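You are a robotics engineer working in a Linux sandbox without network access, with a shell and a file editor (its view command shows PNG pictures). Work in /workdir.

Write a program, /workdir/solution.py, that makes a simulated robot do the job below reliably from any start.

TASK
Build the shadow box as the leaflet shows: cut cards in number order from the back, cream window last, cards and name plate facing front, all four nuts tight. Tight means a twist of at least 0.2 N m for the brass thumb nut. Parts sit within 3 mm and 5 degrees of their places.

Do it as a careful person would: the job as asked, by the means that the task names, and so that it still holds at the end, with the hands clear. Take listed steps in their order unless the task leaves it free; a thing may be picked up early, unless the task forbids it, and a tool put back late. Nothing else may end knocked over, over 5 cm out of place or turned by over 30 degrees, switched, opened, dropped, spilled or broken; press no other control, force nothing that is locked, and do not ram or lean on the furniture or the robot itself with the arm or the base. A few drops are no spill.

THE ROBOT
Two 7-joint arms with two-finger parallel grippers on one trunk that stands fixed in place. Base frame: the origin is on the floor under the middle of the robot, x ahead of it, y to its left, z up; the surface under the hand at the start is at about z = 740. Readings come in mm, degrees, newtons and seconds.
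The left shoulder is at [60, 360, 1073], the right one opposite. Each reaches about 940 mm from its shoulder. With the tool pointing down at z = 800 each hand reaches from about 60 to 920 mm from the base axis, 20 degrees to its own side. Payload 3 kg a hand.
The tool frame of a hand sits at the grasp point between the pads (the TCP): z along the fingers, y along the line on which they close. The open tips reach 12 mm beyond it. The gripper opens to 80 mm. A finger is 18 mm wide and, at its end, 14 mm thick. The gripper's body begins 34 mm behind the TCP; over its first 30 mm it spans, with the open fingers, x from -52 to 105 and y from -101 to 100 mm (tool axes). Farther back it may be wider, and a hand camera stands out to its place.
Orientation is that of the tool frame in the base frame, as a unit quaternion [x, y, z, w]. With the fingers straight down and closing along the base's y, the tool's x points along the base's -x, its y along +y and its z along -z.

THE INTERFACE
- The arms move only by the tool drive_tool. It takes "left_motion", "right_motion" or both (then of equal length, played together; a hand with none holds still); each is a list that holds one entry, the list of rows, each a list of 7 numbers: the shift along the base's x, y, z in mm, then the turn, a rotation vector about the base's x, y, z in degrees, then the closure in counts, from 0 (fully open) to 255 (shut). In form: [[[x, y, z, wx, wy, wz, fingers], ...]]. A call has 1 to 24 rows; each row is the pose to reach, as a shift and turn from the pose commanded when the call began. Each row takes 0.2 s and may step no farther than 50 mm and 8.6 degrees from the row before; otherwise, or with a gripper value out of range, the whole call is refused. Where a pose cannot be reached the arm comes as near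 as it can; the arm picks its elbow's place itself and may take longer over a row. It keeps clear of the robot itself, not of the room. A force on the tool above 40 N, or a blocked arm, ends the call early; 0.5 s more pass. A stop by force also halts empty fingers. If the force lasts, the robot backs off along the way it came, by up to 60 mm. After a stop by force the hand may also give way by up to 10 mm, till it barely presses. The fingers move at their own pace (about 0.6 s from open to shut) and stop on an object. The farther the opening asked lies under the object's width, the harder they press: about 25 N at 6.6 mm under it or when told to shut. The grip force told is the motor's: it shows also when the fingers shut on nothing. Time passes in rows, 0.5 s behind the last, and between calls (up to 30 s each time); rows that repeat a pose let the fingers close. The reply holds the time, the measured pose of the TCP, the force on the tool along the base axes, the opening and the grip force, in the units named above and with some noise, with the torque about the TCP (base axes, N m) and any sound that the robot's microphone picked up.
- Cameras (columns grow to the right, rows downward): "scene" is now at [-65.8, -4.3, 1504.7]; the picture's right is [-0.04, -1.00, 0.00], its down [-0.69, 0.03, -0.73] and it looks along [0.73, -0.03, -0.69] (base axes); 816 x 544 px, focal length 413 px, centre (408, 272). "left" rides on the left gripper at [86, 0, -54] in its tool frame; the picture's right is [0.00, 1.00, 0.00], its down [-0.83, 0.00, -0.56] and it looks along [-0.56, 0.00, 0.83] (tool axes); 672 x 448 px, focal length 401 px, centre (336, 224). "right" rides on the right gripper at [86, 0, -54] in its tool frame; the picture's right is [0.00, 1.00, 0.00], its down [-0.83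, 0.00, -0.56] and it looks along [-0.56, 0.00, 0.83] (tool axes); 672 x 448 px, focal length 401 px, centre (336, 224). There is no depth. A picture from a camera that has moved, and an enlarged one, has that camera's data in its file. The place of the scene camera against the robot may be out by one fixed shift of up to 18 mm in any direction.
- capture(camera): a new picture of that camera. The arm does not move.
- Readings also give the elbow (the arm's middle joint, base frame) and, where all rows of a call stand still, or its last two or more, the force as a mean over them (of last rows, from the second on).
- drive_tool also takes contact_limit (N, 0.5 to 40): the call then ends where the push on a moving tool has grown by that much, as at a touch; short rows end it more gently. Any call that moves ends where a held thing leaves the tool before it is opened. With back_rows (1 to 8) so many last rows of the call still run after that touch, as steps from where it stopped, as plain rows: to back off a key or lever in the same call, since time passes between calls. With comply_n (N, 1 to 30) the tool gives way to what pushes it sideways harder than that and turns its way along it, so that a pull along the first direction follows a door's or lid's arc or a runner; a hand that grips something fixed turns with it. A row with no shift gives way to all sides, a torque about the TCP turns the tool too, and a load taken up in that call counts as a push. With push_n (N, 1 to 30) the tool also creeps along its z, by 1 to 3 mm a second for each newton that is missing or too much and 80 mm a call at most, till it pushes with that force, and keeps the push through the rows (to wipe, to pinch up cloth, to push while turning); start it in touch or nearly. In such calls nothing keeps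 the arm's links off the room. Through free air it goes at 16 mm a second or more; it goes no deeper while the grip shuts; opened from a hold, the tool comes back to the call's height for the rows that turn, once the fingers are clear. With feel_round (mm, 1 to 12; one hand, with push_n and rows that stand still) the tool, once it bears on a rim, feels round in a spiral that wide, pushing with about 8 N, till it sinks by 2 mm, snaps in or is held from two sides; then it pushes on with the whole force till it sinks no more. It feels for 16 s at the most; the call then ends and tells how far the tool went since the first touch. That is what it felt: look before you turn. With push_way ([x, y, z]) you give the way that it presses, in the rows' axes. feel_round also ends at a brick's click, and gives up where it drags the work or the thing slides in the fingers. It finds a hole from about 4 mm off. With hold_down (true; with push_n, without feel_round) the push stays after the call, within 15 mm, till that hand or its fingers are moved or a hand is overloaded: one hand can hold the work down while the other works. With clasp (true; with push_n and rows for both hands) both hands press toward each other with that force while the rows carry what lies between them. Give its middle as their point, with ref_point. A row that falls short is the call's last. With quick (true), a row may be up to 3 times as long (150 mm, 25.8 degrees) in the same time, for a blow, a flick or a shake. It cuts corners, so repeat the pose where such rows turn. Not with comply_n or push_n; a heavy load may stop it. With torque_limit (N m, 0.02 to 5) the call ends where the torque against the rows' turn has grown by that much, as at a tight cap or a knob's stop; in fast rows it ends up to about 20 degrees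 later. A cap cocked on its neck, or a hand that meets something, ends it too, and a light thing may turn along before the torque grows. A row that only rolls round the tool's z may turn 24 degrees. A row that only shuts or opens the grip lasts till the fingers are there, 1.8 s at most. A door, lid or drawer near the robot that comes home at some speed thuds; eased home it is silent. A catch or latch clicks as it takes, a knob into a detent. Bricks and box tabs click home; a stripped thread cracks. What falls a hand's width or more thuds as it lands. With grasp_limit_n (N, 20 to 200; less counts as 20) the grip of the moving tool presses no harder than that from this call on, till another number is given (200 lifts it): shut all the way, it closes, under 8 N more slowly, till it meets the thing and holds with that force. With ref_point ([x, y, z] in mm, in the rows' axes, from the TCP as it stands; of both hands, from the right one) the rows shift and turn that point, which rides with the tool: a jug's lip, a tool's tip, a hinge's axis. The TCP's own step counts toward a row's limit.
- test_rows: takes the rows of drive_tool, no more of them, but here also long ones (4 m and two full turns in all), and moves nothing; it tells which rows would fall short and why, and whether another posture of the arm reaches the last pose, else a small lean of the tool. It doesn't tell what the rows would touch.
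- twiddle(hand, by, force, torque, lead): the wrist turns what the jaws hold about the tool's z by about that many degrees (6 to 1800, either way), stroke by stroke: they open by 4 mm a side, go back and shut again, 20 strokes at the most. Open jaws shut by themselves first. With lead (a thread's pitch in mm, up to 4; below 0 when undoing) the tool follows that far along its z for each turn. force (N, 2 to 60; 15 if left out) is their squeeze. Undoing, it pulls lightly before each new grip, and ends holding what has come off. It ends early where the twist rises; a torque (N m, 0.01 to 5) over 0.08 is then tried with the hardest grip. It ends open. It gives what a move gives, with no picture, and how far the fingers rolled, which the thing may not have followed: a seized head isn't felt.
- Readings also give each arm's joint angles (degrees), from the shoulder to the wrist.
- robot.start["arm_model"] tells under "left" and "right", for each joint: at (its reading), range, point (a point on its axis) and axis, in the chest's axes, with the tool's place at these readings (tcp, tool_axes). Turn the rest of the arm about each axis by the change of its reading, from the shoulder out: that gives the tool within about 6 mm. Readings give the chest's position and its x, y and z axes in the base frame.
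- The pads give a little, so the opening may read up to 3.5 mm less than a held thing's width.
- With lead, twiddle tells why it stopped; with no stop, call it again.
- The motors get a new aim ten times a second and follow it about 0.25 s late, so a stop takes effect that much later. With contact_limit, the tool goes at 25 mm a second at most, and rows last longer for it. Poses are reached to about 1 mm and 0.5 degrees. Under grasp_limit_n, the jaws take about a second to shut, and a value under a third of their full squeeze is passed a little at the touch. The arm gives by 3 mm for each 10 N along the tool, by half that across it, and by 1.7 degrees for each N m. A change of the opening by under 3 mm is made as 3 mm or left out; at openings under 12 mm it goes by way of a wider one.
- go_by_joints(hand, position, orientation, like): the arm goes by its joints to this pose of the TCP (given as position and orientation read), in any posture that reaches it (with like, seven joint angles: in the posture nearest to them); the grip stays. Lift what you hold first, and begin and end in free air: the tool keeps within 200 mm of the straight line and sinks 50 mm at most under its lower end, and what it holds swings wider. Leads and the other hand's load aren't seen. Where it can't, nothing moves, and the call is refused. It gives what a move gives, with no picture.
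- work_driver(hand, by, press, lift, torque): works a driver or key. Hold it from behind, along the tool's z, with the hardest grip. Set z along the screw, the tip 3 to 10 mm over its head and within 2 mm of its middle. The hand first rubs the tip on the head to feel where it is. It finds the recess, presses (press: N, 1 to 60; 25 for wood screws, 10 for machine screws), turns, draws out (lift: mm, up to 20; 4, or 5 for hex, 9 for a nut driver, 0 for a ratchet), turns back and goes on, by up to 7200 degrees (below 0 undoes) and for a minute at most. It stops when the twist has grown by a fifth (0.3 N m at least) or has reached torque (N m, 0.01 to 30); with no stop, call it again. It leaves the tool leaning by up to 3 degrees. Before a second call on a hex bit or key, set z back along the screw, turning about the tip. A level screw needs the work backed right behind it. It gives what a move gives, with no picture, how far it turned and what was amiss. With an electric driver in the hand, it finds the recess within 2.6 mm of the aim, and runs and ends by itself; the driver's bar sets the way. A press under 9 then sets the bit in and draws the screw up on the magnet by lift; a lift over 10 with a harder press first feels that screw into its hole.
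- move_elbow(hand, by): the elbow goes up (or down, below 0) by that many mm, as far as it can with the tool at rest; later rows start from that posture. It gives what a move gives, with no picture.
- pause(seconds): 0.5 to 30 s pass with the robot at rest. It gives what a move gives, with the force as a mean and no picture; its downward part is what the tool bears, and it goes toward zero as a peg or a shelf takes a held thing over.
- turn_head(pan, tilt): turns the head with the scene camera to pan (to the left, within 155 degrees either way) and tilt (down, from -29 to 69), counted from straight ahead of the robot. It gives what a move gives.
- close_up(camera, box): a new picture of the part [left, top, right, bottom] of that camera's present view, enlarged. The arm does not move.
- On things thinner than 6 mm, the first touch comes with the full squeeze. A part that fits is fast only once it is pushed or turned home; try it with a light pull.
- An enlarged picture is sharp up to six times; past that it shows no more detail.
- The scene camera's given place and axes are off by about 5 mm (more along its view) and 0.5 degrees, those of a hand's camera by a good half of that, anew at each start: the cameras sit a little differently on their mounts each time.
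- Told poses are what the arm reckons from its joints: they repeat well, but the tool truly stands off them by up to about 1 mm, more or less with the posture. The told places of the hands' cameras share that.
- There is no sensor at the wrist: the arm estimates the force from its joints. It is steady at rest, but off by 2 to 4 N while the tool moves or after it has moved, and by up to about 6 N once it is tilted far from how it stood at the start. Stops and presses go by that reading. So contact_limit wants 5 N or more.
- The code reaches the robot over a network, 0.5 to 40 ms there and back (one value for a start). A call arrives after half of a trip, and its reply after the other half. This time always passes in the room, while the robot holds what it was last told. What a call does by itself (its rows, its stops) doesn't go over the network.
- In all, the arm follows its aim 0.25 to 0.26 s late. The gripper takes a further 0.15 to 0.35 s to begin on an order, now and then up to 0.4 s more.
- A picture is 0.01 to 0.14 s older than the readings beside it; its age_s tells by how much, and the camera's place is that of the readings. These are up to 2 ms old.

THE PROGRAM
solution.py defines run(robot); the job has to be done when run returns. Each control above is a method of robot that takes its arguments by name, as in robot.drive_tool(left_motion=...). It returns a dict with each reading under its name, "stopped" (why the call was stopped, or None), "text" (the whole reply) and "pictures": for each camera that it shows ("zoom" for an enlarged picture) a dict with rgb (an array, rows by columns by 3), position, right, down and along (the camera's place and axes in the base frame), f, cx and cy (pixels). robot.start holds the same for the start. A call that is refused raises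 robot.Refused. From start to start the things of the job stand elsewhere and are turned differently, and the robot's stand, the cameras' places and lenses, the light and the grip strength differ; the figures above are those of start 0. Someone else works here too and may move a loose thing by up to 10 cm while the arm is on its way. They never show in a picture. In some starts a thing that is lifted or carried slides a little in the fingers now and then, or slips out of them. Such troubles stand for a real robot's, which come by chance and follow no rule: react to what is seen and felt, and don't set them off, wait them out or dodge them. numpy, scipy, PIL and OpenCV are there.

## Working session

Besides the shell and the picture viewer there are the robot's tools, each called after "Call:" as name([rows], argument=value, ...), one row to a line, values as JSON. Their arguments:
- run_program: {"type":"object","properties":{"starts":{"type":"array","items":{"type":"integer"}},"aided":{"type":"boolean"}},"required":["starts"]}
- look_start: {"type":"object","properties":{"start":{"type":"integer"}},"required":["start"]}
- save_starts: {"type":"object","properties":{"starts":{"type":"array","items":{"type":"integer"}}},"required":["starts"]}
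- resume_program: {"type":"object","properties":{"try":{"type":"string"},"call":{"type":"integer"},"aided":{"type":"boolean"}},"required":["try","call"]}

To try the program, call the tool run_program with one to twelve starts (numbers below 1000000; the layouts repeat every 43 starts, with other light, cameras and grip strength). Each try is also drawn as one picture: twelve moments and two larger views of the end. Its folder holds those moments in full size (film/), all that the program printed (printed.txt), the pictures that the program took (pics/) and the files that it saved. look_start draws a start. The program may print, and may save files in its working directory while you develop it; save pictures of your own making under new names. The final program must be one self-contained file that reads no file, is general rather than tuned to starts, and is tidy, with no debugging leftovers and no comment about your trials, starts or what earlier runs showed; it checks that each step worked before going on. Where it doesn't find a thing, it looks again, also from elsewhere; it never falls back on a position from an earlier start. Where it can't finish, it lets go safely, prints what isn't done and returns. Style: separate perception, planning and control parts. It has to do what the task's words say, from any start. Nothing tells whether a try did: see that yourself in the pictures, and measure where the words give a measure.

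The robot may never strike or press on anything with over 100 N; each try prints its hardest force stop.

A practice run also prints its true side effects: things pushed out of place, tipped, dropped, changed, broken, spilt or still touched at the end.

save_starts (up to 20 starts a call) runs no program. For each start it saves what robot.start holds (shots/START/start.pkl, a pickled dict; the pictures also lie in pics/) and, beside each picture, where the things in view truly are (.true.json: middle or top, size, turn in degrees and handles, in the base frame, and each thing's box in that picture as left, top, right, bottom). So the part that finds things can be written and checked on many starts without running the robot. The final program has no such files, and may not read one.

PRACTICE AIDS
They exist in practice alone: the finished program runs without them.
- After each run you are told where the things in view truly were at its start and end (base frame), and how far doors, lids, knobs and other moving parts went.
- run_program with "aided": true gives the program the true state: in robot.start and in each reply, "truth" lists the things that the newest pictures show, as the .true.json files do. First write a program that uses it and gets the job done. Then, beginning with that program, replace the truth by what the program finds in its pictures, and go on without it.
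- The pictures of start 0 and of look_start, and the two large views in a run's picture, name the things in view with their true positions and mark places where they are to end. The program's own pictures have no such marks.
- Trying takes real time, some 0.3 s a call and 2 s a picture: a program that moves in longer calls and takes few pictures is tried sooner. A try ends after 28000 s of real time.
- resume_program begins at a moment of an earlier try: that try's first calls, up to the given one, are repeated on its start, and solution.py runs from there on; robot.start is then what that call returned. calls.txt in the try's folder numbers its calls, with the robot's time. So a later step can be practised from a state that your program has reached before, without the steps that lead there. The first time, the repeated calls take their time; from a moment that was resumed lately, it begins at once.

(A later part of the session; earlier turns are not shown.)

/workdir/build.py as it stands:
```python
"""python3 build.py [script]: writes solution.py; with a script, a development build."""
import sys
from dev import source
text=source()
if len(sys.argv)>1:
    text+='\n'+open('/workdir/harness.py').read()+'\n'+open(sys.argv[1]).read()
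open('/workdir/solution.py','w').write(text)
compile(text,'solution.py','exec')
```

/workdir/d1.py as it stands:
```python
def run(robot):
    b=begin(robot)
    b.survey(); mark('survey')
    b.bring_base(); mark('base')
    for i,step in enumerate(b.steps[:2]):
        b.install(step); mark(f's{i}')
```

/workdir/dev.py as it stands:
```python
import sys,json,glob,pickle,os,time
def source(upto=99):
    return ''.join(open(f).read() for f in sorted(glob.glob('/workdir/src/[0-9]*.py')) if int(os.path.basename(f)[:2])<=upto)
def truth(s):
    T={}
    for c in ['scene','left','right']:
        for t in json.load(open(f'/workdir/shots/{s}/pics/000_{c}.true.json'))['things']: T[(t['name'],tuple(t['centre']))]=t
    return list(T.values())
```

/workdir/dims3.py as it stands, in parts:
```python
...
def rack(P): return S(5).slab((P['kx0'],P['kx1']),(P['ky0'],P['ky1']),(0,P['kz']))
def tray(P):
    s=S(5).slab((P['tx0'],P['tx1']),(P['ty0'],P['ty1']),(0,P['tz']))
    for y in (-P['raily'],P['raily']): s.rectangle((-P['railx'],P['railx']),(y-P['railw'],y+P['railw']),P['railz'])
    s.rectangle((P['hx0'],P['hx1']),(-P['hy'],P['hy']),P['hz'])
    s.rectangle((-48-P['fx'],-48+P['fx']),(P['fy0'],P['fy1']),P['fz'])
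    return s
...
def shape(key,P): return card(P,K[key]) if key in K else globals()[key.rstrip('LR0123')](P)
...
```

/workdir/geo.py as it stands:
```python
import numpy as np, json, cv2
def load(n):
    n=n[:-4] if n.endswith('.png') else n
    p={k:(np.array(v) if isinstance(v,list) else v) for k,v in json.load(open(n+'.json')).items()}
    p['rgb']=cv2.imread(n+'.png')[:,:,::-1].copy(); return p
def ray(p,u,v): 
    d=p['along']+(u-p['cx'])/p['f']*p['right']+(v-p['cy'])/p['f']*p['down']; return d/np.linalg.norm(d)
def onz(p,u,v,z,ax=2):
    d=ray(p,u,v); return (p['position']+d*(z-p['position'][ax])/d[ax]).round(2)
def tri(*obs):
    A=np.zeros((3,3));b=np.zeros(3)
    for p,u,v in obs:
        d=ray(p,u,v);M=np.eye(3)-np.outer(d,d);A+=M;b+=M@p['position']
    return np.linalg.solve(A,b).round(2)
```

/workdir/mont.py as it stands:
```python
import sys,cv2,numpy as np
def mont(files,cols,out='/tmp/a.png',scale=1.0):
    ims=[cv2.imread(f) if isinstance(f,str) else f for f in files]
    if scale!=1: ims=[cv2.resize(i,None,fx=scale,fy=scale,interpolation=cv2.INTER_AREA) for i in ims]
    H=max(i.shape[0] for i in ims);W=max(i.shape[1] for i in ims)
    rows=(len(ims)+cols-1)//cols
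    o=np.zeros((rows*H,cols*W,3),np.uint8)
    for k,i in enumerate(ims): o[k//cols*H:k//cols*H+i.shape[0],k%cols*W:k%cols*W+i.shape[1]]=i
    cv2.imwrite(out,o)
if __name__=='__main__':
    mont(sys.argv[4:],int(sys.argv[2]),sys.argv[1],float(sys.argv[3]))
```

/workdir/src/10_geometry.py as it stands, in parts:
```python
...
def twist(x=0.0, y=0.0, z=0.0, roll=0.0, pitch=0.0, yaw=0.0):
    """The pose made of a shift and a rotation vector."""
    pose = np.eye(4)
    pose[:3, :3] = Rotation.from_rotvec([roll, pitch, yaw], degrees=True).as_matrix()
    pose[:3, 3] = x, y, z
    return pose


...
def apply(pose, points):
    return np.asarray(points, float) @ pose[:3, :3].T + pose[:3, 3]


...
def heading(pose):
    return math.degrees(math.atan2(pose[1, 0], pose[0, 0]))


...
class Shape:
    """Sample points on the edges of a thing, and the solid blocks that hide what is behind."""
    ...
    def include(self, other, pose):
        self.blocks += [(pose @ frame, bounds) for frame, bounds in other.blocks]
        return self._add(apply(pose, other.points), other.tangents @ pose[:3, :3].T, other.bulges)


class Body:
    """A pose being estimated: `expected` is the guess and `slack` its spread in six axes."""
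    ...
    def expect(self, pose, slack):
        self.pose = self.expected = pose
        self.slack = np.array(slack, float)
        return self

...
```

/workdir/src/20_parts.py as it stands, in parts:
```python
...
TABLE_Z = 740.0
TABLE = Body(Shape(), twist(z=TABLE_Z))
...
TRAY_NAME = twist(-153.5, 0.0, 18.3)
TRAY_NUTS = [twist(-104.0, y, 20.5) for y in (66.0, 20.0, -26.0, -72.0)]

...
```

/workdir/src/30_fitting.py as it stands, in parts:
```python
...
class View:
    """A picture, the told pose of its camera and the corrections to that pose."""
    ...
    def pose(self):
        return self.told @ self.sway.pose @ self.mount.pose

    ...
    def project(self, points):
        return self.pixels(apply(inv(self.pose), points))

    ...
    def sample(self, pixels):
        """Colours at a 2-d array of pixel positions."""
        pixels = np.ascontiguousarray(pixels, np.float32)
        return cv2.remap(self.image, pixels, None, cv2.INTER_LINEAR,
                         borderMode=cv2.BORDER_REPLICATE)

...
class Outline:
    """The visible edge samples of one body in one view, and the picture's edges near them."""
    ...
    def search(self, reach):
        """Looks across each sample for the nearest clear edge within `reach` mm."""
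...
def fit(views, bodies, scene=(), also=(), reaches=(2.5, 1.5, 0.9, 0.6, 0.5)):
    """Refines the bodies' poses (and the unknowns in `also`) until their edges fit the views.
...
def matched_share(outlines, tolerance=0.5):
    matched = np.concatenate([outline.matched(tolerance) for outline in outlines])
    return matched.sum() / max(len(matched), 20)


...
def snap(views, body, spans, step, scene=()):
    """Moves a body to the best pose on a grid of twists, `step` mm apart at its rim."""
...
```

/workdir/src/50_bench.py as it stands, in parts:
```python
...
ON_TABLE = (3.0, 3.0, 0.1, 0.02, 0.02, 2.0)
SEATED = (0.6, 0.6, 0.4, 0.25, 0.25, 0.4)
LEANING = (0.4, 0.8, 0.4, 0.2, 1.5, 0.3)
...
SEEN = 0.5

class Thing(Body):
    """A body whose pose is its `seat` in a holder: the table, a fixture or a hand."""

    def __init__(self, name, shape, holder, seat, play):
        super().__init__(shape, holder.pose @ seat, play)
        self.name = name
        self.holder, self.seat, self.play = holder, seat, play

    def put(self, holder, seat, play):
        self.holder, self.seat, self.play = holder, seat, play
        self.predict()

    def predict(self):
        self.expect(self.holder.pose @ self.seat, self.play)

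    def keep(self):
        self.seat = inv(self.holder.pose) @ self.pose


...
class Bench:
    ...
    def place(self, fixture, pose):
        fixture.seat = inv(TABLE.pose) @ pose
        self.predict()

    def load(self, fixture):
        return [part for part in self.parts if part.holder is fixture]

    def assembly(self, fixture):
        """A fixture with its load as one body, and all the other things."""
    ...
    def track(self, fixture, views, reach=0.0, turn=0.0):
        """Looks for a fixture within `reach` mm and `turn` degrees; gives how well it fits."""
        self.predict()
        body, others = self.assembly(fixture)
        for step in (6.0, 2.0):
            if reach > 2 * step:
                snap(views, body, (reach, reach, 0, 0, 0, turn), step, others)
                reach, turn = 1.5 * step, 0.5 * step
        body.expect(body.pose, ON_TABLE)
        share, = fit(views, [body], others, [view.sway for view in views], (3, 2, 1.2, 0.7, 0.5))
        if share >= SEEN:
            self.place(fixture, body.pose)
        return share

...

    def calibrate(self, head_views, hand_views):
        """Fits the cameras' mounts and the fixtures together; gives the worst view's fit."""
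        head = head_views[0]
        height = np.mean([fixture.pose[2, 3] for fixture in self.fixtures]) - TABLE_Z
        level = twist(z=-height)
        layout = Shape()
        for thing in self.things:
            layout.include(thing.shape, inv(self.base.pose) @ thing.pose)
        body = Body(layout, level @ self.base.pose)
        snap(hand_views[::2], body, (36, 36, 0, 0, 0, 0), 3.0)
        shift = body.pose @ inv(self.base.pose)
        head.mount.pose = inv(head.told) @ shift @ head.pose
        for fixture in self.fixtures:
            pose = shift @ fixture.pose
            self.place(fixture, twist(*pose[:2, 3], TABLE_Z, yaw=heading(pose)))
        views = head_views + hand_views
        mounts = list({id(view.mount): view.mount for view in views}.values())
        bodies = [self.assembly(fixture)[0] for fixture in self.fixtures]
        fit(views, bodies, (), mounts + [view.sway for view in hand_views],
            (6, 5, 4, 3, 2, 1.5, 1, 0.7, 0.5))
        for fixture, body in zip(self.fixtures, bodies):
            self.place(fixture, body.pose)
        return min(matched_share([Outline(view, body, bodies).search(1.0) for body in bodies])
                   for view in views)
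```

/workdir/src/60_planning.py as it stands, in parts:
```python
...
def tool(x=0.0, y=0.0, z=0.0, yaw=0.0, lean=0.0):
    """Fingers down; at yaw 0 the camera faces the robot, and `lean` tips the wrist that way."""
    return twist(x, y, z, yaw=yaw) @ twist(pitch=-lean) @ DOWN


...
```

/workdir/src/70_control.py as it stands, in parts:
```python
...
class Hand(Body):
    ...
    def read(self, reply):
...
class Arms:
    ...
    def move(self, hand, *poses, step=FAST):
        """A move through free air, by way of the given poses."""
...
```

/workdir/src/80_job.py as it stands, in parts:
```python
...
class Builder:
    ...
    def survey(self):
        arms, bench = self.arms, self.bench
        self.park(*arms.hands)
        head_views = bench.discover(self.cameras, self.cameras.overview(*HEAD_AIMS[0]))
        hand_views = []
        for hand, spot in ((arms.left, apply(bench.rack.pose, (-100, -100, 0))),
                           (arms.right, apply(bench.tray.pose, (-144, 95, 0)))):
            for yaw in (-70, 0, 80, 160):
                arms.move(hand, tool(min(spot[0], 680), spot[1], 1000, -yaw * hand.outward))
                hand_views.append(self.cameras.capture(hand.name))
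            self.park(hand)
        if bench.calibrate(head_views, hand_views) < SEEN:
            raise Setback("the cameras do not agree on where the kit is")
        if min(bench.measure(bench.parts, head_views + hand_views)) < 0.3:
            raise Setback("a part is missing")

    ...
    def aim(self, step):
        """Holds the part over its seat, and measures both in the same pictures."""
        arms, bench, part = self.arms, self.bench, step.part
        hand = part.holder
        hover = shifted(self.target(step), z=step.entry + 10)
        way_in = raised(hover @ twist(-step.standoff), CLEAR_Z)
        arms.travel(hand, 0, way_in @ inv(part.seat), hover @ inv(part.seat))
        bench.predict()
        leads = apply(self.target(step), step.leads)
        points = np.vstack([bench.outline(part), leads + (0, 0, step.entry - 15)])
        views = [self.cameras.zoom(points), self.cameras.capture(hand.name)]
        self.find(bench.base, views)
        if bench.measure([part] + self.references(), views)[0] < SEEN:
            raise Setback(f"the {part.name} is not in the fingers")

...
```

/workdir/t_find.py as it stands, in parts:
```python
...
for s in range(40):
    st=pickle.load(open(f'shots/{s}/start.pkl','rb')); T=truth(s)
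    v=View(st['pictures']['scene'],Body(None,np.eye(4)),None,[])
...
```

View /tmp/a.png

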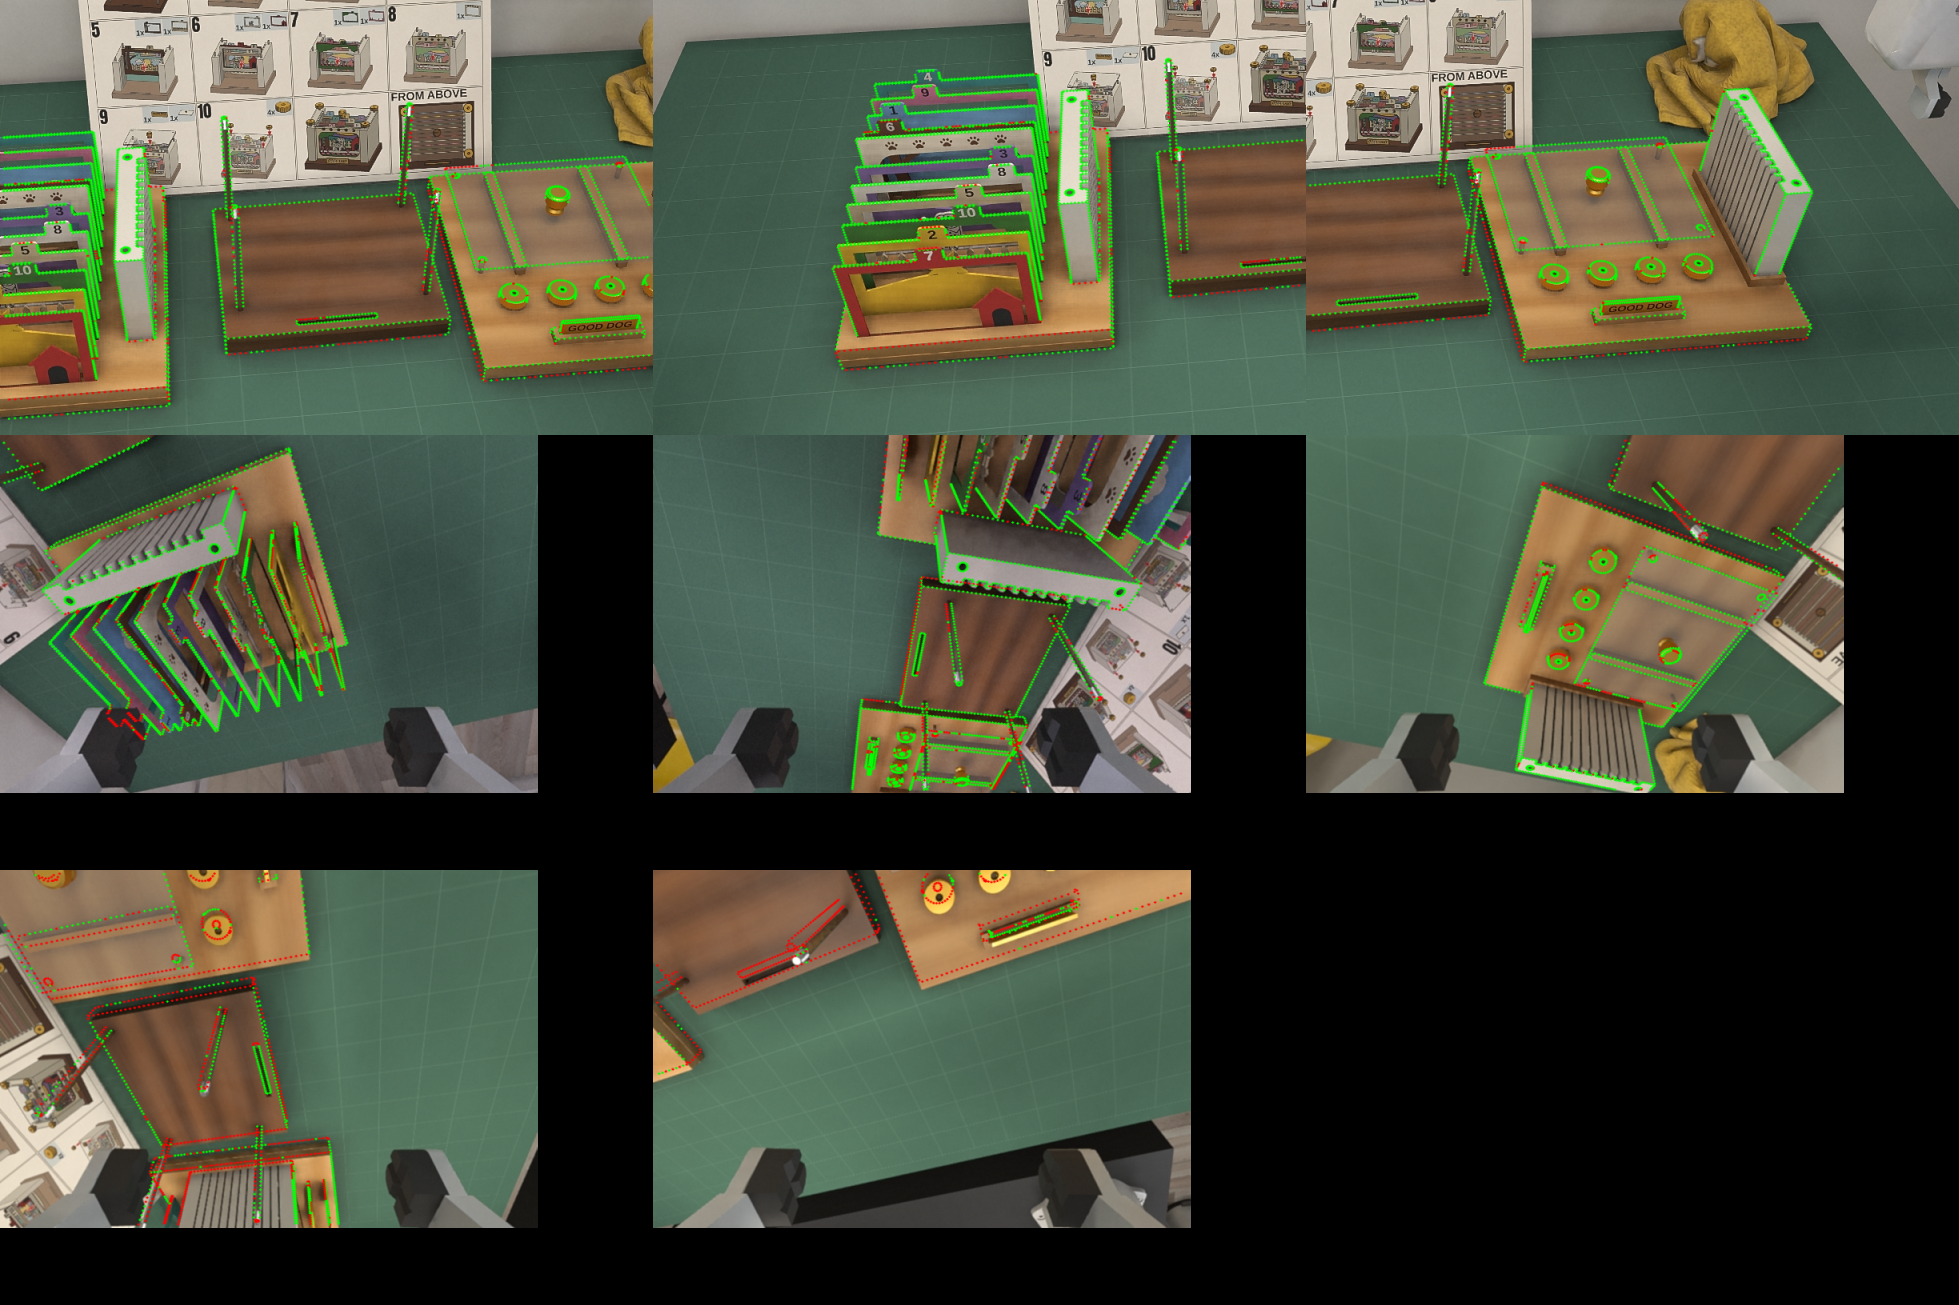

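```bash
cd /workdir; python3 - <<'EOF'
s=open('src/50_bench.py').read()
i=s.index('    def calibrate(')
s=s[:i]+'''    def calibrate(self, head_views, hand_views):
        """Fits the cameras' mounts and the fixtures together; gives the worst view's fit."""
        bodies = [self.assembly(fixture)[0] for fixture in self.fixtures]
        for body in bodies:
            body.expected, body.slack = on_table(body.pose), np.array(ANYWHERE)
        fit(head_views, bodies, (), [head_views[0].mount])
        layout = Shape()
        for body in bodies:
            layout.include(body.shape, inv(bodies[0].pose) @ body.pose)
        for view in hand_views:
            seen = Body(layout, bodies[0].pose)
            snap([view], seen, (39, 39, 6, 0, 0, 0), 3.0)
            fit([view], [seen.expect(seen.pose, (3, 3, 3, 0.6, 0.6, 0.6))], reaches=(3, 2, 1.2, 0.8))
            view.sway.pose = inv(view.told) @ bodies[0].pose @ inv(seen.pose) @ view.pose
        views = head_views + hand_views
        mounts = list({id(view.mount): view.mount for view in views}.values())
        fit(views, bodies, (), mounts + [view.sway for view in hand_views], (2, 1.5, 1, 0.7, 0.5))
        for fixture, body in zip(self.fixtures, bodies):
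            self.place(fixture, on_table(body.pose))
        return min(matched_share([Outline(view, body, bodies).search(1.0) for body in bodies])
                   for view in views)


'''
s=s.replace('''            self.place(fixture, body.pose)
        return share''','''            self.place(fixture, on_table(body.pose))
        return share''')
s=s.replace('SEATED = (','ANYWHERE = (30.0, 30.0, 0.05, 0.02, 0.02, 3.0)\nSEATED = (',1)
s=s.replace('''class Thing(Body):''','''def on_table(pose):
    return twist(pose[0, 3], pose[1, 3], TABLE_Z, yaw=heading(pose))


class Thing(Body):''')
s=s.replace('''            if share >= SEEN:
                thing.keep()
''','''            if thing.holder is TABLE:
                thing.pose = on_table(thing.pose)
            if share >= SEEN:
                thing.keep()
''')
open('src/50_bench.py','w').write(s)
s=open('src/80_job.py').read()
s=s.replace('''        for hand, spot in ((arms.left, apply(bench.rack.pose, (-100, -100, 0))),
                           (arms.right, apply(bench.tray.pose, (-144, 95, 0)))):
            for yaw in (-70, 0, 80, 160):
                arms.move(hand, tool(min(spot[0], 680), spot[1], 1000, -yaw * hand.outward))
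''','''        for hand, spot in ((arms.left, apply(bench.rack.pose, (-60, -90, 0))),
                           (arms.right, apply(bench.tray.pose, (-100, 60, 0)))):
            for yaw in (-70, 0, 80, 160):
                centre = twist(min(spot[0], 660), spot[1], 1000, yaw=-yaw * hand.outward)
                arms.move(hand, centre @ tool(-60))
''')
open('src/80_job.py','w').write(s)
s=open('src/20_parts.py').read()
s=s.replace('twist(-104.0, y, 20.5) for y in (66.0, 20.0, -26.0, -72.0)','twist(-103.7, y, 20.2) for y in (66.0, 20.0, -26.0, -72.0)')
open('src/20_parts.py','w').write(s)
EOF
sed -i '1a import numpy; numpy.set_printoptions(suppress=True,legacy="1.25")' t_disc.py; python3 t_disc.py | grep -v 'card\|nut\|side\|plate\|window'
```

```text
4.204671621322632 [array([759.3,  -5. , 730.9,  -0.6,   0.2, -72.2]), array([824.9, 276.8, 731.3,  -0.2,   0.5,  -0.2]), array([ 870.5, -248.2,  731.8,   -0.3,    0.5,   -0.2])] ['red', 'yellow', 'green', 'beige', 'white', 'purple', 'cream', 'brown', 'blue', 'pink', 'teal']
0.8196654426764586 3.2504327297210693 [array([749.9,   5. , 740. ,   0. ,   0. , -71.8]), array([816.2, 287.5, 740. ,   0. ,   0. ,   0.1]), array([ 863.9, -237.5,  740. ,    0. ,    0. ,    0.1])] [array([ 0.22,  1.77,  0.83,  0.07,  0.12, -0.17]), array([-0.36, -0.68,  2.26,  0.39,  0.23,  0.34]), array([ -3.17,  10.12, -11.2 ,   0.54,  -0.37,  -0.12])]
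[0.98 0.99 0.82 0.92 0.91 0.87 0.96 0.85 0.86 0.94 0.8  0.88 0.93 0.89
 0.92 0.91 0.92 0.95 0.91] 1.9915282726287842
[0.92, 0.93, 0.89, 0.84, 0.81, 0.88, 0.85, 0.88, 0.88, 0.84, 0.68]
4.213364362716675 [array([ 679.7, -101.5,  740.9,    0.2,    0.3,    1.5]), array([658.6, 189.2, 742.9,   0.2,   0.3,   0.4]), array([ 709.3, -335.1,  739.4,    0.3,    0.4,    0.4])] ['red', 'yellow', 'green', 'beige', 'white', 'purple', 'cream', 'brown', 'blue', 'pink', 'teal']
0.7353063776573572 2.789027690887451 [array([ 685. , -104.1,  740. ,    0. ,    0. ,    1. ]), array([667.6, 186.9, 740. ,   0. ,   0. ,  -0.1]), array([ 712.4, -338. ,  740. ,    0. ,    0. ,   -0.2])] [array([ 1.6 , -0.4 , -2.3 , -0.25,  0.03,  0.21]), array([ 0.37, -2.56, -4.17,  0.29, -0.27, -0.06]), array([-8.42,  2.9 ,  5.1 ,  0.34,  0.57,  0.24])]
[0.97 0.97 0.79 0.83 0.91 0.79 0.87 0.81 0.82 0.9  0.79 0.86 0.9  0.94
 0.84 0.93 0.93 0.86 0.81] 1.948533296585083
[0.91, 0.92, 0.9, 0.76, 0.8, 0.79, 0.73, 0.86, 0.79, 0.77, 0.9]
```

```bash
cd /workdir; python3 build.py d1.py
```

```text
(no output)
```

Call:
run_program(starts=[26], aided=true)

```text
start 26: the program ran to its end; ended at 151 s after 96 calls; force stops 0; side effects: none; picture: runs/010_start26/film.png
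truly, at the start (base frame, mm): shadow box base middle [664.0, -204.0, 814.0], turned -171.0 degrees; grooved side middle [665.0, -28.0, 808.0], turned 90.0 degrees; grooved side middle [665.0, -569.0, 814.0], turned -90.0 degrees; blue cut card middle [737.0, 87.0, 807.0], turned -90.0 degrees; yellow cut card middle [572.0, 87.0, 807.0], turned -90.0 degrees; purple cut card middle [667.0, 87.0, 807.0], turned -90.0 degrees; teal cut card middle [785.0, 87.0, 807.0], turned -90.0 degrees; beige cut card middle [620.0, 87.0, 807.0], turned -90.0 degrees; brown cut card middle [714.0, 87.0, 807.0], turned -90.0 degrees; red cut card middle [549.0, 87.0, 807.0], turned -90.0 degrees; white cut card middle [643.0, 87.0, 807.0], turned -90.0 degrees; pink cut card middle [761.0, 87.0, 807.0], turned -90.0 degrees; green cut card middle [596.0, 87.0, 808.0], turned -90.0 degrees; cream window card middle [690.0, 87.0, 808.0], turned -90.0 degrees; clear top plate middle [713.0, -438.0, 784.0], turned -90.0 degrees; brass name plate middle [560.0, -438.0, 769.0], turned -90.0 degrees
truly, at the end (base frame, mm): shadow box base middle [506.0, -190.0, 814.0], turned -90.0 degrees; grooved side middle [513.0, -106.0, 818.0], turned 90.0 degrees; grooved side middle [513.0, -274.0, 818.0], turned -90.0 degrees; blue cut card middle [737.0, 87.0, 807.0], turned -90.0 degrees; yellow cut card middle [572.0, 87.0, 807.0], turned -90.0 degrees; purple cut card middle [667.0, 87.0, 807.0], turned -90.0 degrees; teal cut card middle [785.0, 87.0, 807.0], turned -90.0 degrees; beige cut card middle [620.0, 87.0, 807.0], turned -90.0 degrees; brown cut card middle [714.0, 87.0, 807.0], turned -90.0 degrees; red cut card middle [549.0, 87.0, 807.0], turned -90.0 degrees; white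 cut card middle [643.0, 87.0, 807.0], turned -90.0 degrees; pink cut card middle [761.0, 87.0, 807.0], turned -90.0 degrees; green cut card middle [596.0, 87.0, 808.0], turned -90.0 degrees; cream window card middle [690.0, 87.0, 808.0], turned -90.0 degrees; clear top plate middle [713.0, -438.0, 784.0], turned -90.0 degrees; brass name plate middle [560.0, -438.0, 769.0], turned -90.0 degrees
', '0030_right'] 0.89 [ 666.   -211.88  -81.04] moved [-0.04  0.8  -0.08] 0.0s
[39 t=72] track base (9, 3) ['0039_scene'] 0.72 [ 433.84 -191.37  -64.54] moved [ 1.94 -0.4  -0.79] 0.1s
[42 t=75] track base () ['0041_left', '0042_right'] 0.95 [ 434.28 -191.31  -64.6 ] moved [ 0.12  0.42 -0.06] 0.1s
[51 t=89] track base (9, 3) ['0051_scene'] 0.85 [ 513.99 -189.88   -0.13] moved [ 0.65 -0.41 -0.13] 0.1s
[51 t=89] MARK base
[54 t=97] track rack () ['0054_left'] 0.74 [667.16  87.91  -0.04] moved [ 0.74  0.9  -0.09] 0.1s
[54 t=97] measure ['0054_left'] sway [-0.07  0.17  0.14]
       left side 0.98 [-0.5   0.17  0.02  0.14  0.32 -0.08]
[63 t=108] track base () ['0062_scene', '0063_left'] 0.88 [ 514.25 -189.45   -0.11] moved [0.26 0.42 0.02] 0.0s
[63 t=108] measure ['0062_scene', '0063_left'] sway [-0.67 -0.08  0.39] [-0.9  -0.69  0.28]
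       left side 1.0 [-0.51  0.43 -0.91  0.04  0.23  0.1 ]
       base 0.9 [-0.01  0.18  0.    0.    0.   -0.02]
lower 6 [[1.58, 0.61, -2.67], [1.57, 0.62, -3.9]]
lower 3.5 [[0.02, 0.61, -2.3], [0.02, 0.62, -2.05]]
lower 1.5 [[0.12, -0.69, -2.28], [0.12, -0.68, -2.28]]
lower 1.5 [[0.22, 0.61, 0.52], [0.22, 0.62, 0.52]]
lower 1.5 [[-0.08, -0.49, 0.02], [-0.08, -0.48, 0.02]]
seated False [ 0.29  0.32 -0.49  0.27 -0.12  0.01] [-0.8 -0.7 -0.2]
[74 t=123] MARK s0
[77 t=130] track tray () ['0077_right'] 0.95 [ 713.09 -438.54    0.04] moved [-0.3  -0.79  0.01] 0.0s
[77 t=130] measure ['0077_right'] sway [0.06 0.06 0.03]
       right side 0.99 [ 0.15  0.14 -0.01  0.1  -0.09 -0.02]
[86 t=141] track base () ['0085_scene', '0086_right'] 0.93 [ 513.62 -189.9    -0.06] moved [-0.62 -0.63  0.08] 0.0s
[86 t=141] measure ['0085_scene', '0086_right'] sway [ 0.09 -0.18  0.19] [ 0.18 -0.45  0.14]
       right side 1.0 [ 0.45  0.11 -0.34 -0.04 -0.15  0.11]
       base 0.89 [ 0.43 -0.29  0.    0.    0.    0.03]
       left side 0.96 [ 0.11  0.05  0.06  0.07 -0.05 -0.06]
lower 6 [[0.98, -1.06, -3.66], [0.98, -0.87, -3.08]]
lower 3.5 [[-0.12, 0.04, -3.16], [-0.12, 0.23, -2.58]]
lower 1.5 [[-0.12, 0.44, -2.46], [-0.12, 0.63, -1.88]]
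lower 1.5 [[0.88, 0.24, 0.64], [0.88, 0.43, 1.22]]
lower 1.5 [[-0.42, -0.76, -0.86], [-0.42, -0.57, -0.28]]
[93 t=148] STOPPED drive_tool stopped in row 3 (right hand): the force on the tool changed by as much as was asked; the commanded pose now lies on the row's line, as far along as the tool got
seated True [ -0.64  -0.19 115.25  -0.27  -0.04  -0.09] [ 1.1 -0.6 -2.7]
[94 t=149] drive_tool ['heard: thud']
[96 t=151] MARK s1
```

```bash
cd /workdir; head -60 runs/010_start26/printed.txt; ls runs/010_start26/o; python3 mont.py /tmp/a.png 3 0.8 runs/010_start26/o/00{54,62,63,77,85,86}*_m.jpg
```

```text
[26 t=48] calibrate 0.564622641509434 3.6s
       left [ 0.24  0.44  1.44 -0.07 -0.14  0.31]
       right [-1.21 -0.34  3.37 -0.06 -0.12 -0.17]
       scene [ 3.2   7.93 10.52 -0.09  0.49 -0.37]
       base [ 665.51 -211.91  740.      0.      0.    -80.97]
       rack [666.43  87.01 740.     0.     0.     0.05]
       tray [ 713.39 -437.75  740.      0.      0.      0.02]
       ['red', 'yellow', 'green', 'beige', 'white', 'purple', 'cream', 'brown', 'blue', 'pink', 'teal']
[26 t=48] measure ['0006_scene', '0007_scene', '0008_scene', '0010_left', '0012_left', '0014_left', '0016_left', '0019_right', '0021_right', '0023_right', '0025_right'] sway [-0.14 -0.11 -0.13] [-0.09  0.45  0.69]
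       left side 0.89 [ 0.43  0.15  0.3  -0.04 -0.09  0.01]
       right side 0.98 [-0.19  0.02  0.36  0.07  0.05  0.03]
       blue card 1 0.74 [-0.03  0.22 -0.27  0.21  0.38  0.1 ]
       yellow card 2 0.7 [ 0.09  0.47 -0.25  0.26  0.24  0.37]
       purple card 3 0.74 [-0.49 -0.33  0.14 -0.02  0.4  -0.1 ]
       teal card 4 0.85 [ 0.16 -0.14 -0.01 -0.12  0.17 -0.09]
       beige card 5 0.73 [ 0.13 -0.15  0.15  0.05 -0.03  0.05]
       brown card 6 0.65 [-0.88 -0.23 -0.3  -0.09  0.6  -0.03]
       red card 7 0.71 [-0.17  0.27 -0.02  0.05  0.2   0.02]
       white card 8 0.72 [-0.07  0.45  0.11  0.2   0.13  0.07]
       pink card 9 0.77 [ 0.13  0.35 -0.19 -0.04  0.35 -0.1 ]
       green card 10 0.75 [ 0.27  0.04 -0.45  0.03 -0.2   0.11]
       cream window 0.71 [-0.85  0.25  0.64  0.03  0.44  0.14]
       name plate 0.94 [-0.3   0.01 -0.22  0.04  2.75  0.02]
       top plate 0.89 [ 0.23 -0.1   0.11 -0.1  -0.04  0.04]
       nut 1 0.38 [-0.  0.  0.  0.  0.  0.]
       nut 2 0.89 [-0.08 -0.03 -0.01 -0.    0.09 -0.  ]
       nut 3 0.93 [-0.05 -0.01  0.01 -0.03  0.1  -0.  ]
       nut 4 0.91 [-0.06 -0.03  0.08  0.01  0.11 -0.  ]
[26 t=48] MARK survey
[27 t=48] track base (9, 3) ['0027_scene'] 0.88 [ 665.21 -212.04  -80.96] moved [ 0.08 -0.32  0.01] 0.1s
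[30 t=59] track base () ['0029_left', '0030_right'] 0.89 [ 666.   -211.88  -81.04] moved [-0.04  0.8  -0.08] 0.0s
[39 t=72] track base (9, 3) ['0039_scene'] 0.72 [ 433.84 -191.37  -64.54] moved [ 1.94 -0.4  -0.79] 0.1s
[42 t=75] track base () ['0041_left', '0042_right'] 0.95 [ 434.28 -191.31  -64.6 ] moved [ 0.12  0.42 -0.06] 0.1s
[51 t=89] track base (9, 3) ['0051_scene'] 0.85 [ 513.99 -189.88   -0.13] moved [ 0.65 -0.41 -0.13] 0.1s
[51 t=89] MARK base
[54 t=97] track rack () ['0054_left'] 0.74 [667.16  87.91  -0.04] moved [ 0.74  0.9  -0.09] 0.1s
[54 t=97] measure ['0054_left'] sway [-0.07  0.17  0.14]
       left side 0.98 [-0.5   0.17  0.02  0.14  0.32 -0.08]
[63 t=108] track base () ['0062_scene', '0063_left'] 0.88 [ 514.25 -189.45   -0.11] moved [0.26 0.42 0.02] 0.0s
[63 t=108] measure ['0062_scene', '0063_left'] sway [-0.67 -0.08  0.39] [-0.9  -0.69  0.28]
       left side 1.0 [-0.51  0.43 -0.91  0.04  0.23  0.1 ]
       base 0.9 [-0.01  0.18  0.    0.    0.   -0.02]
lower 6 [[1.58, 0.61, -2.67], [1.57, 0.62, -3.9]]
lower 3.5 [[0.02, 0.61, -2.3], [0.02, 0.62, -2.05]]
lower 1.5 [[0.12, -0.69, -2.28], [0.12, -0.68, -2.28]]
lower 1.5 [[0.22, 0.61, 0.52], [0.22, 0.62, 0.52]]
lower 1.5 [[-0.08, -0.49, 0.02], [-0.08, -0.48, 0.02]]
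seated False [ 0.29  0.32 -0.49  0.27 -0.12  0.01] [-0.8 -0.7 -0.2]
[74 t=123] MARK s0
[77 t=130] track tray () ['0077_right'] 0.95 [ 713.09 -438.54    0.04] moved [-0.3  -0.79  0.01] 0.0s
[77 t=130] measure ['0077_right'] sway [0.06 0.06 0.03]
       right side 0.99 [ 0.15  0.14 -0.01  0.1  -0.09 -0.02]
[86 t=141] track base () ['0085_scene', '0086_right'] 0.93 [ 513.62 -189.9    -0.06] moved [-0.62 -0.63  0.08] 0.0s
[86 t=141] measure ['0085_scene', '0086_right'] sway [ 0.09 -0.18  0.19] [ 0.18 -0.45  0.14]
       right side 1.0 [ 0.45  0.11 -0.34 -0.04 -0.15  0.11]
       base 0.89 [ 0.43 -0.29  0.    0.    0.    0.03]
       left side 0.96 [ 0.11  0.05  0.06  0.07 -0.05 -0.06]
lower 6 [[0.98, -1.06, -3.66], [0.98, -0.87, -3.08]]
lower 3.5 [[-0.12, 0.04, -3.16], [-0.12, 0.23, -2.58]]
lower 1.5 [[-0.12, 0.44, -2.46], [-0.12, 0.63, -1.88]]
0006_scene_m.jpg
0007_scene_m.jpg
0008_scene_m.jpg
0010_left_m.jpg
0012_left_m.jpg
0014_left_m.jpg
0016_left_m.jpg
0019_right_m.jpg
0021_right_m.jpg
0023_right_m.jpg
0025_right_m.jpg
0054_left_m.jpg
0062_scene_m.jpg
0063_left_m.jpg
0077_right_m.jpg
0085_scene_m.jpg
0086_right_m.jpg
```

View /tmp/a.png

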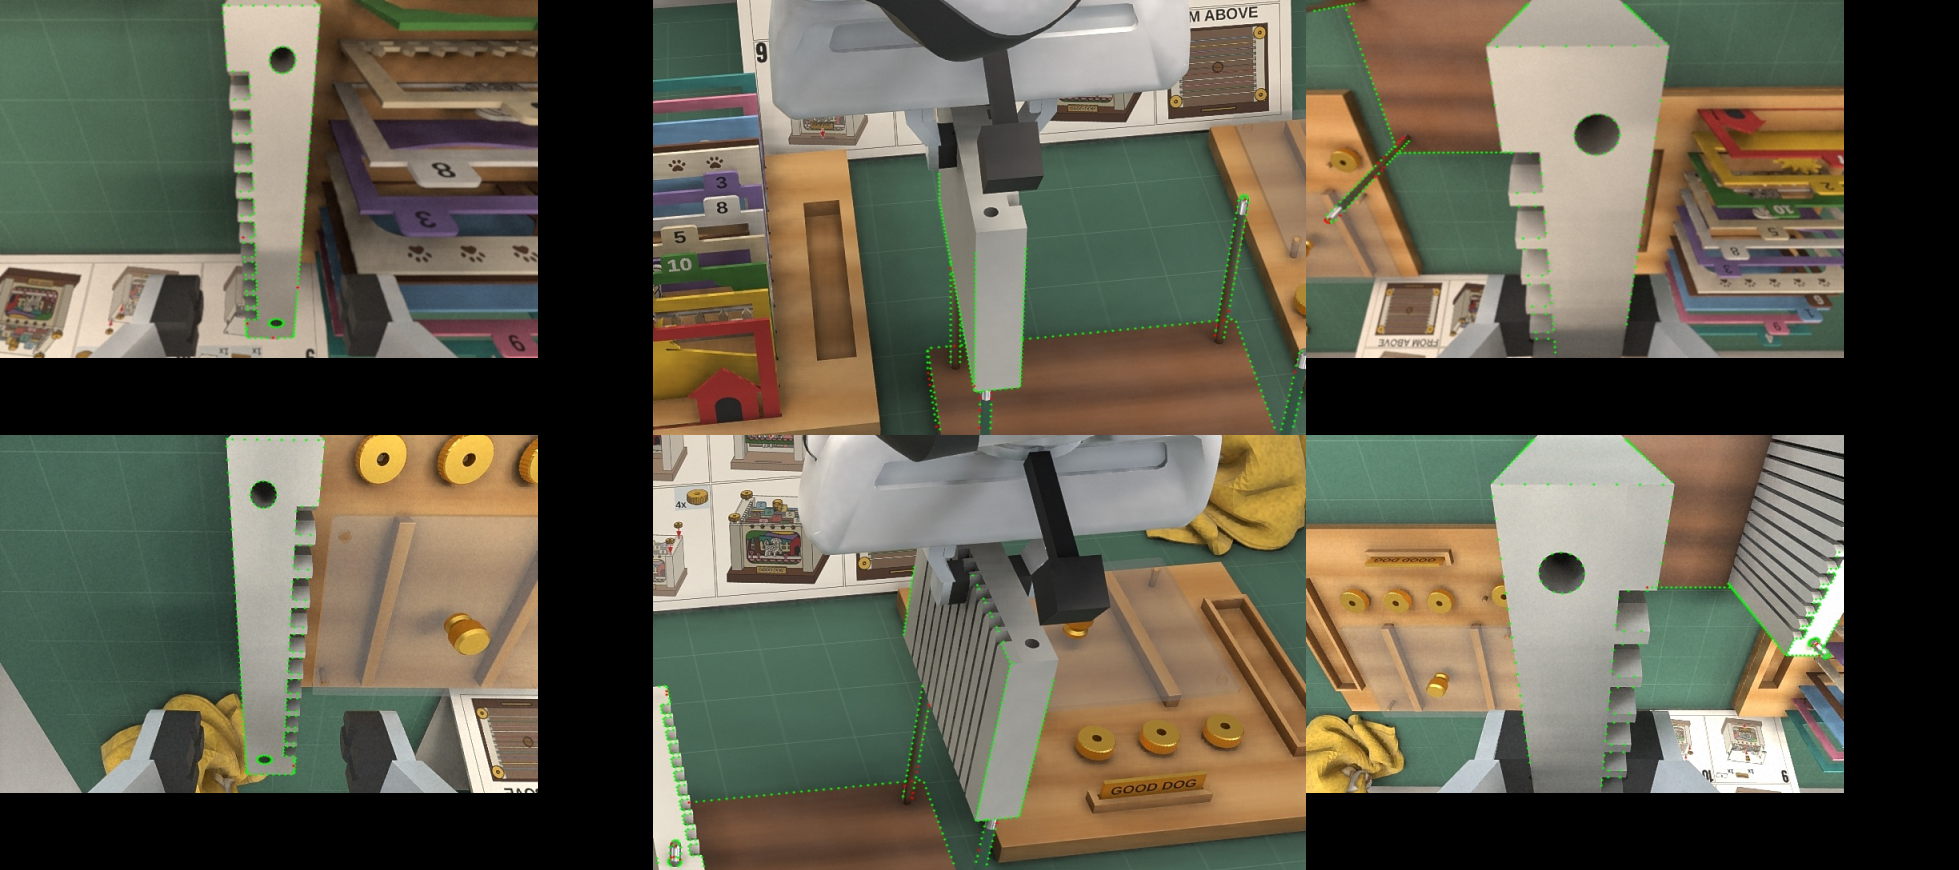

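```bash
cd /workdir; python3 mont.py /tmp/a.png 3 0.8 runs/010_start26/o/00{08,19,21,23,25,14}*_m.jpg
```

```text
(no output)
```

View /tmp/a.png

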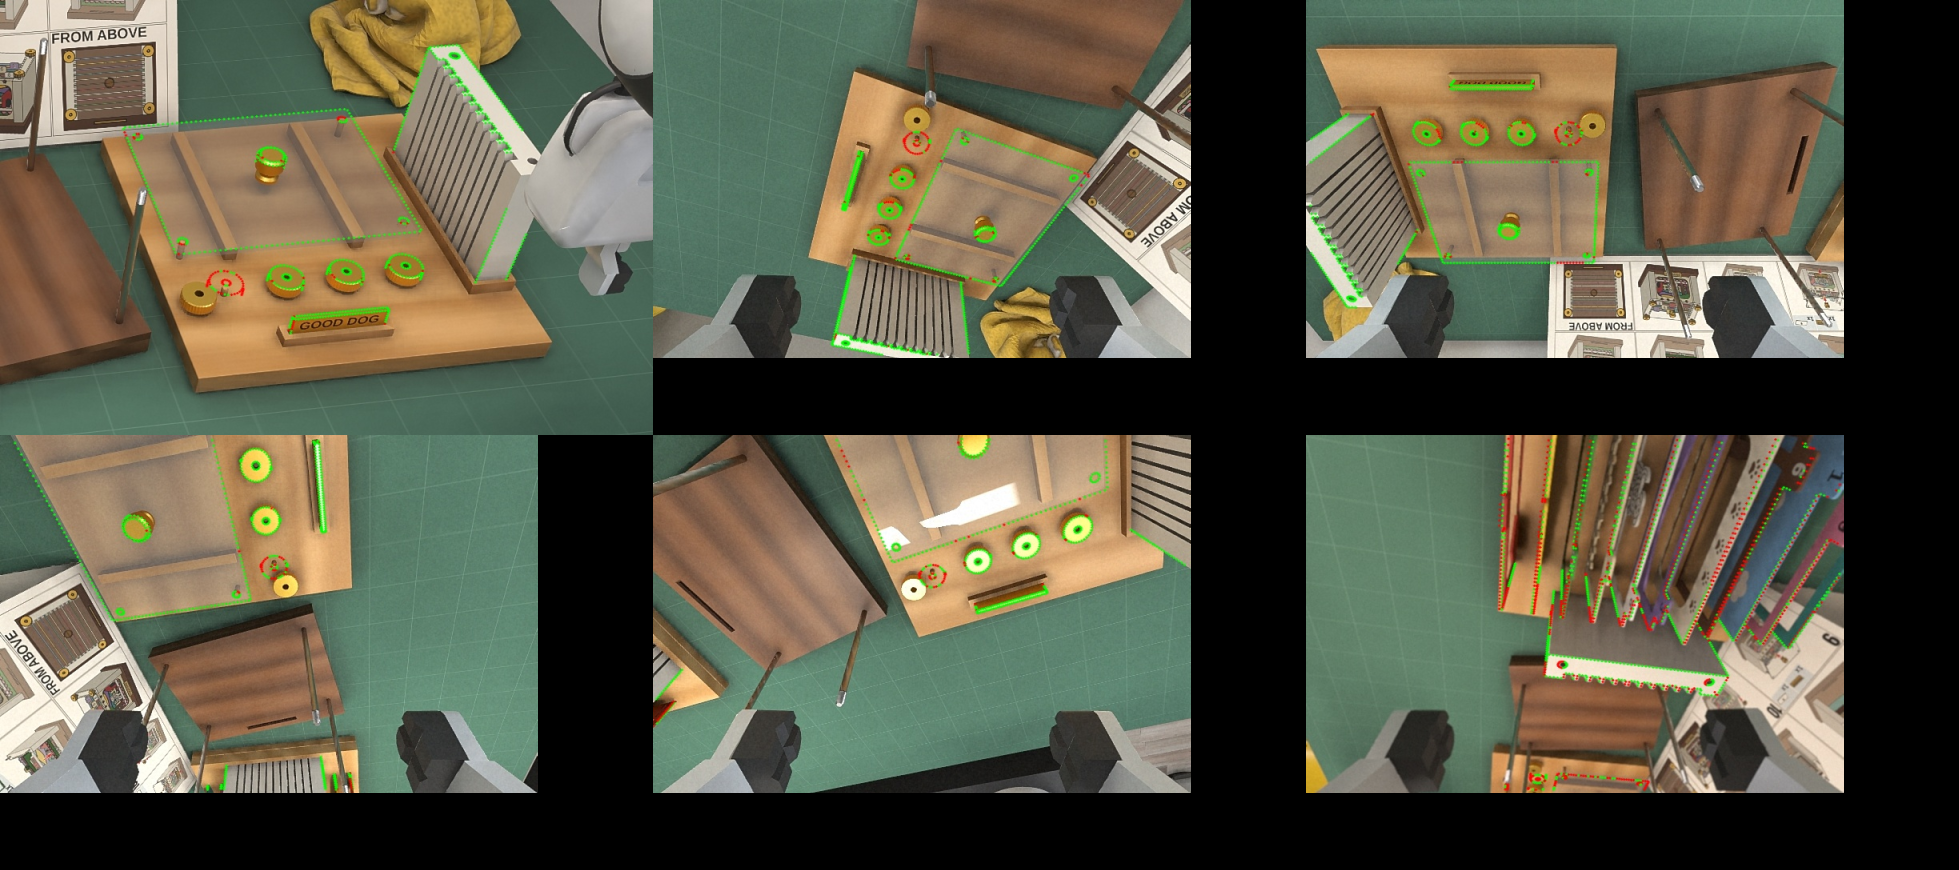

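```bash
cd /workdir; cat > t_tray.py <<'EOF'
from dev import *
exec(source(30))
from mont import mont
ims=[]
for s in range(40):
    st=pickle.load(open(f'shots/{s}/start.pkl','rb')); T=truth(s)
    v=View(st['pictures']['scene'],Body(None,np.eye(4)),None,[])
    p=[t for t in T if 'top plate' in t['name']][0]['centre']
    g=np.mgrid[p[0]-30:p[0]-230:-1.3,p[1]+150:p[1]-160:-1.3].transpose(1,2,0); P=np.dstack([g,np.full(g.shape[:2],768)])
    im=v.sample(v.project(P)).astype(np.uint8)[:,:,::-1].copy(); cv2.putText(im,str(s),(3,150),0,.6,(255,255,255),2); ims.append(im)
mont(ims,7)
EOF
python3 t_tray.py
```

```text
(no output)
```

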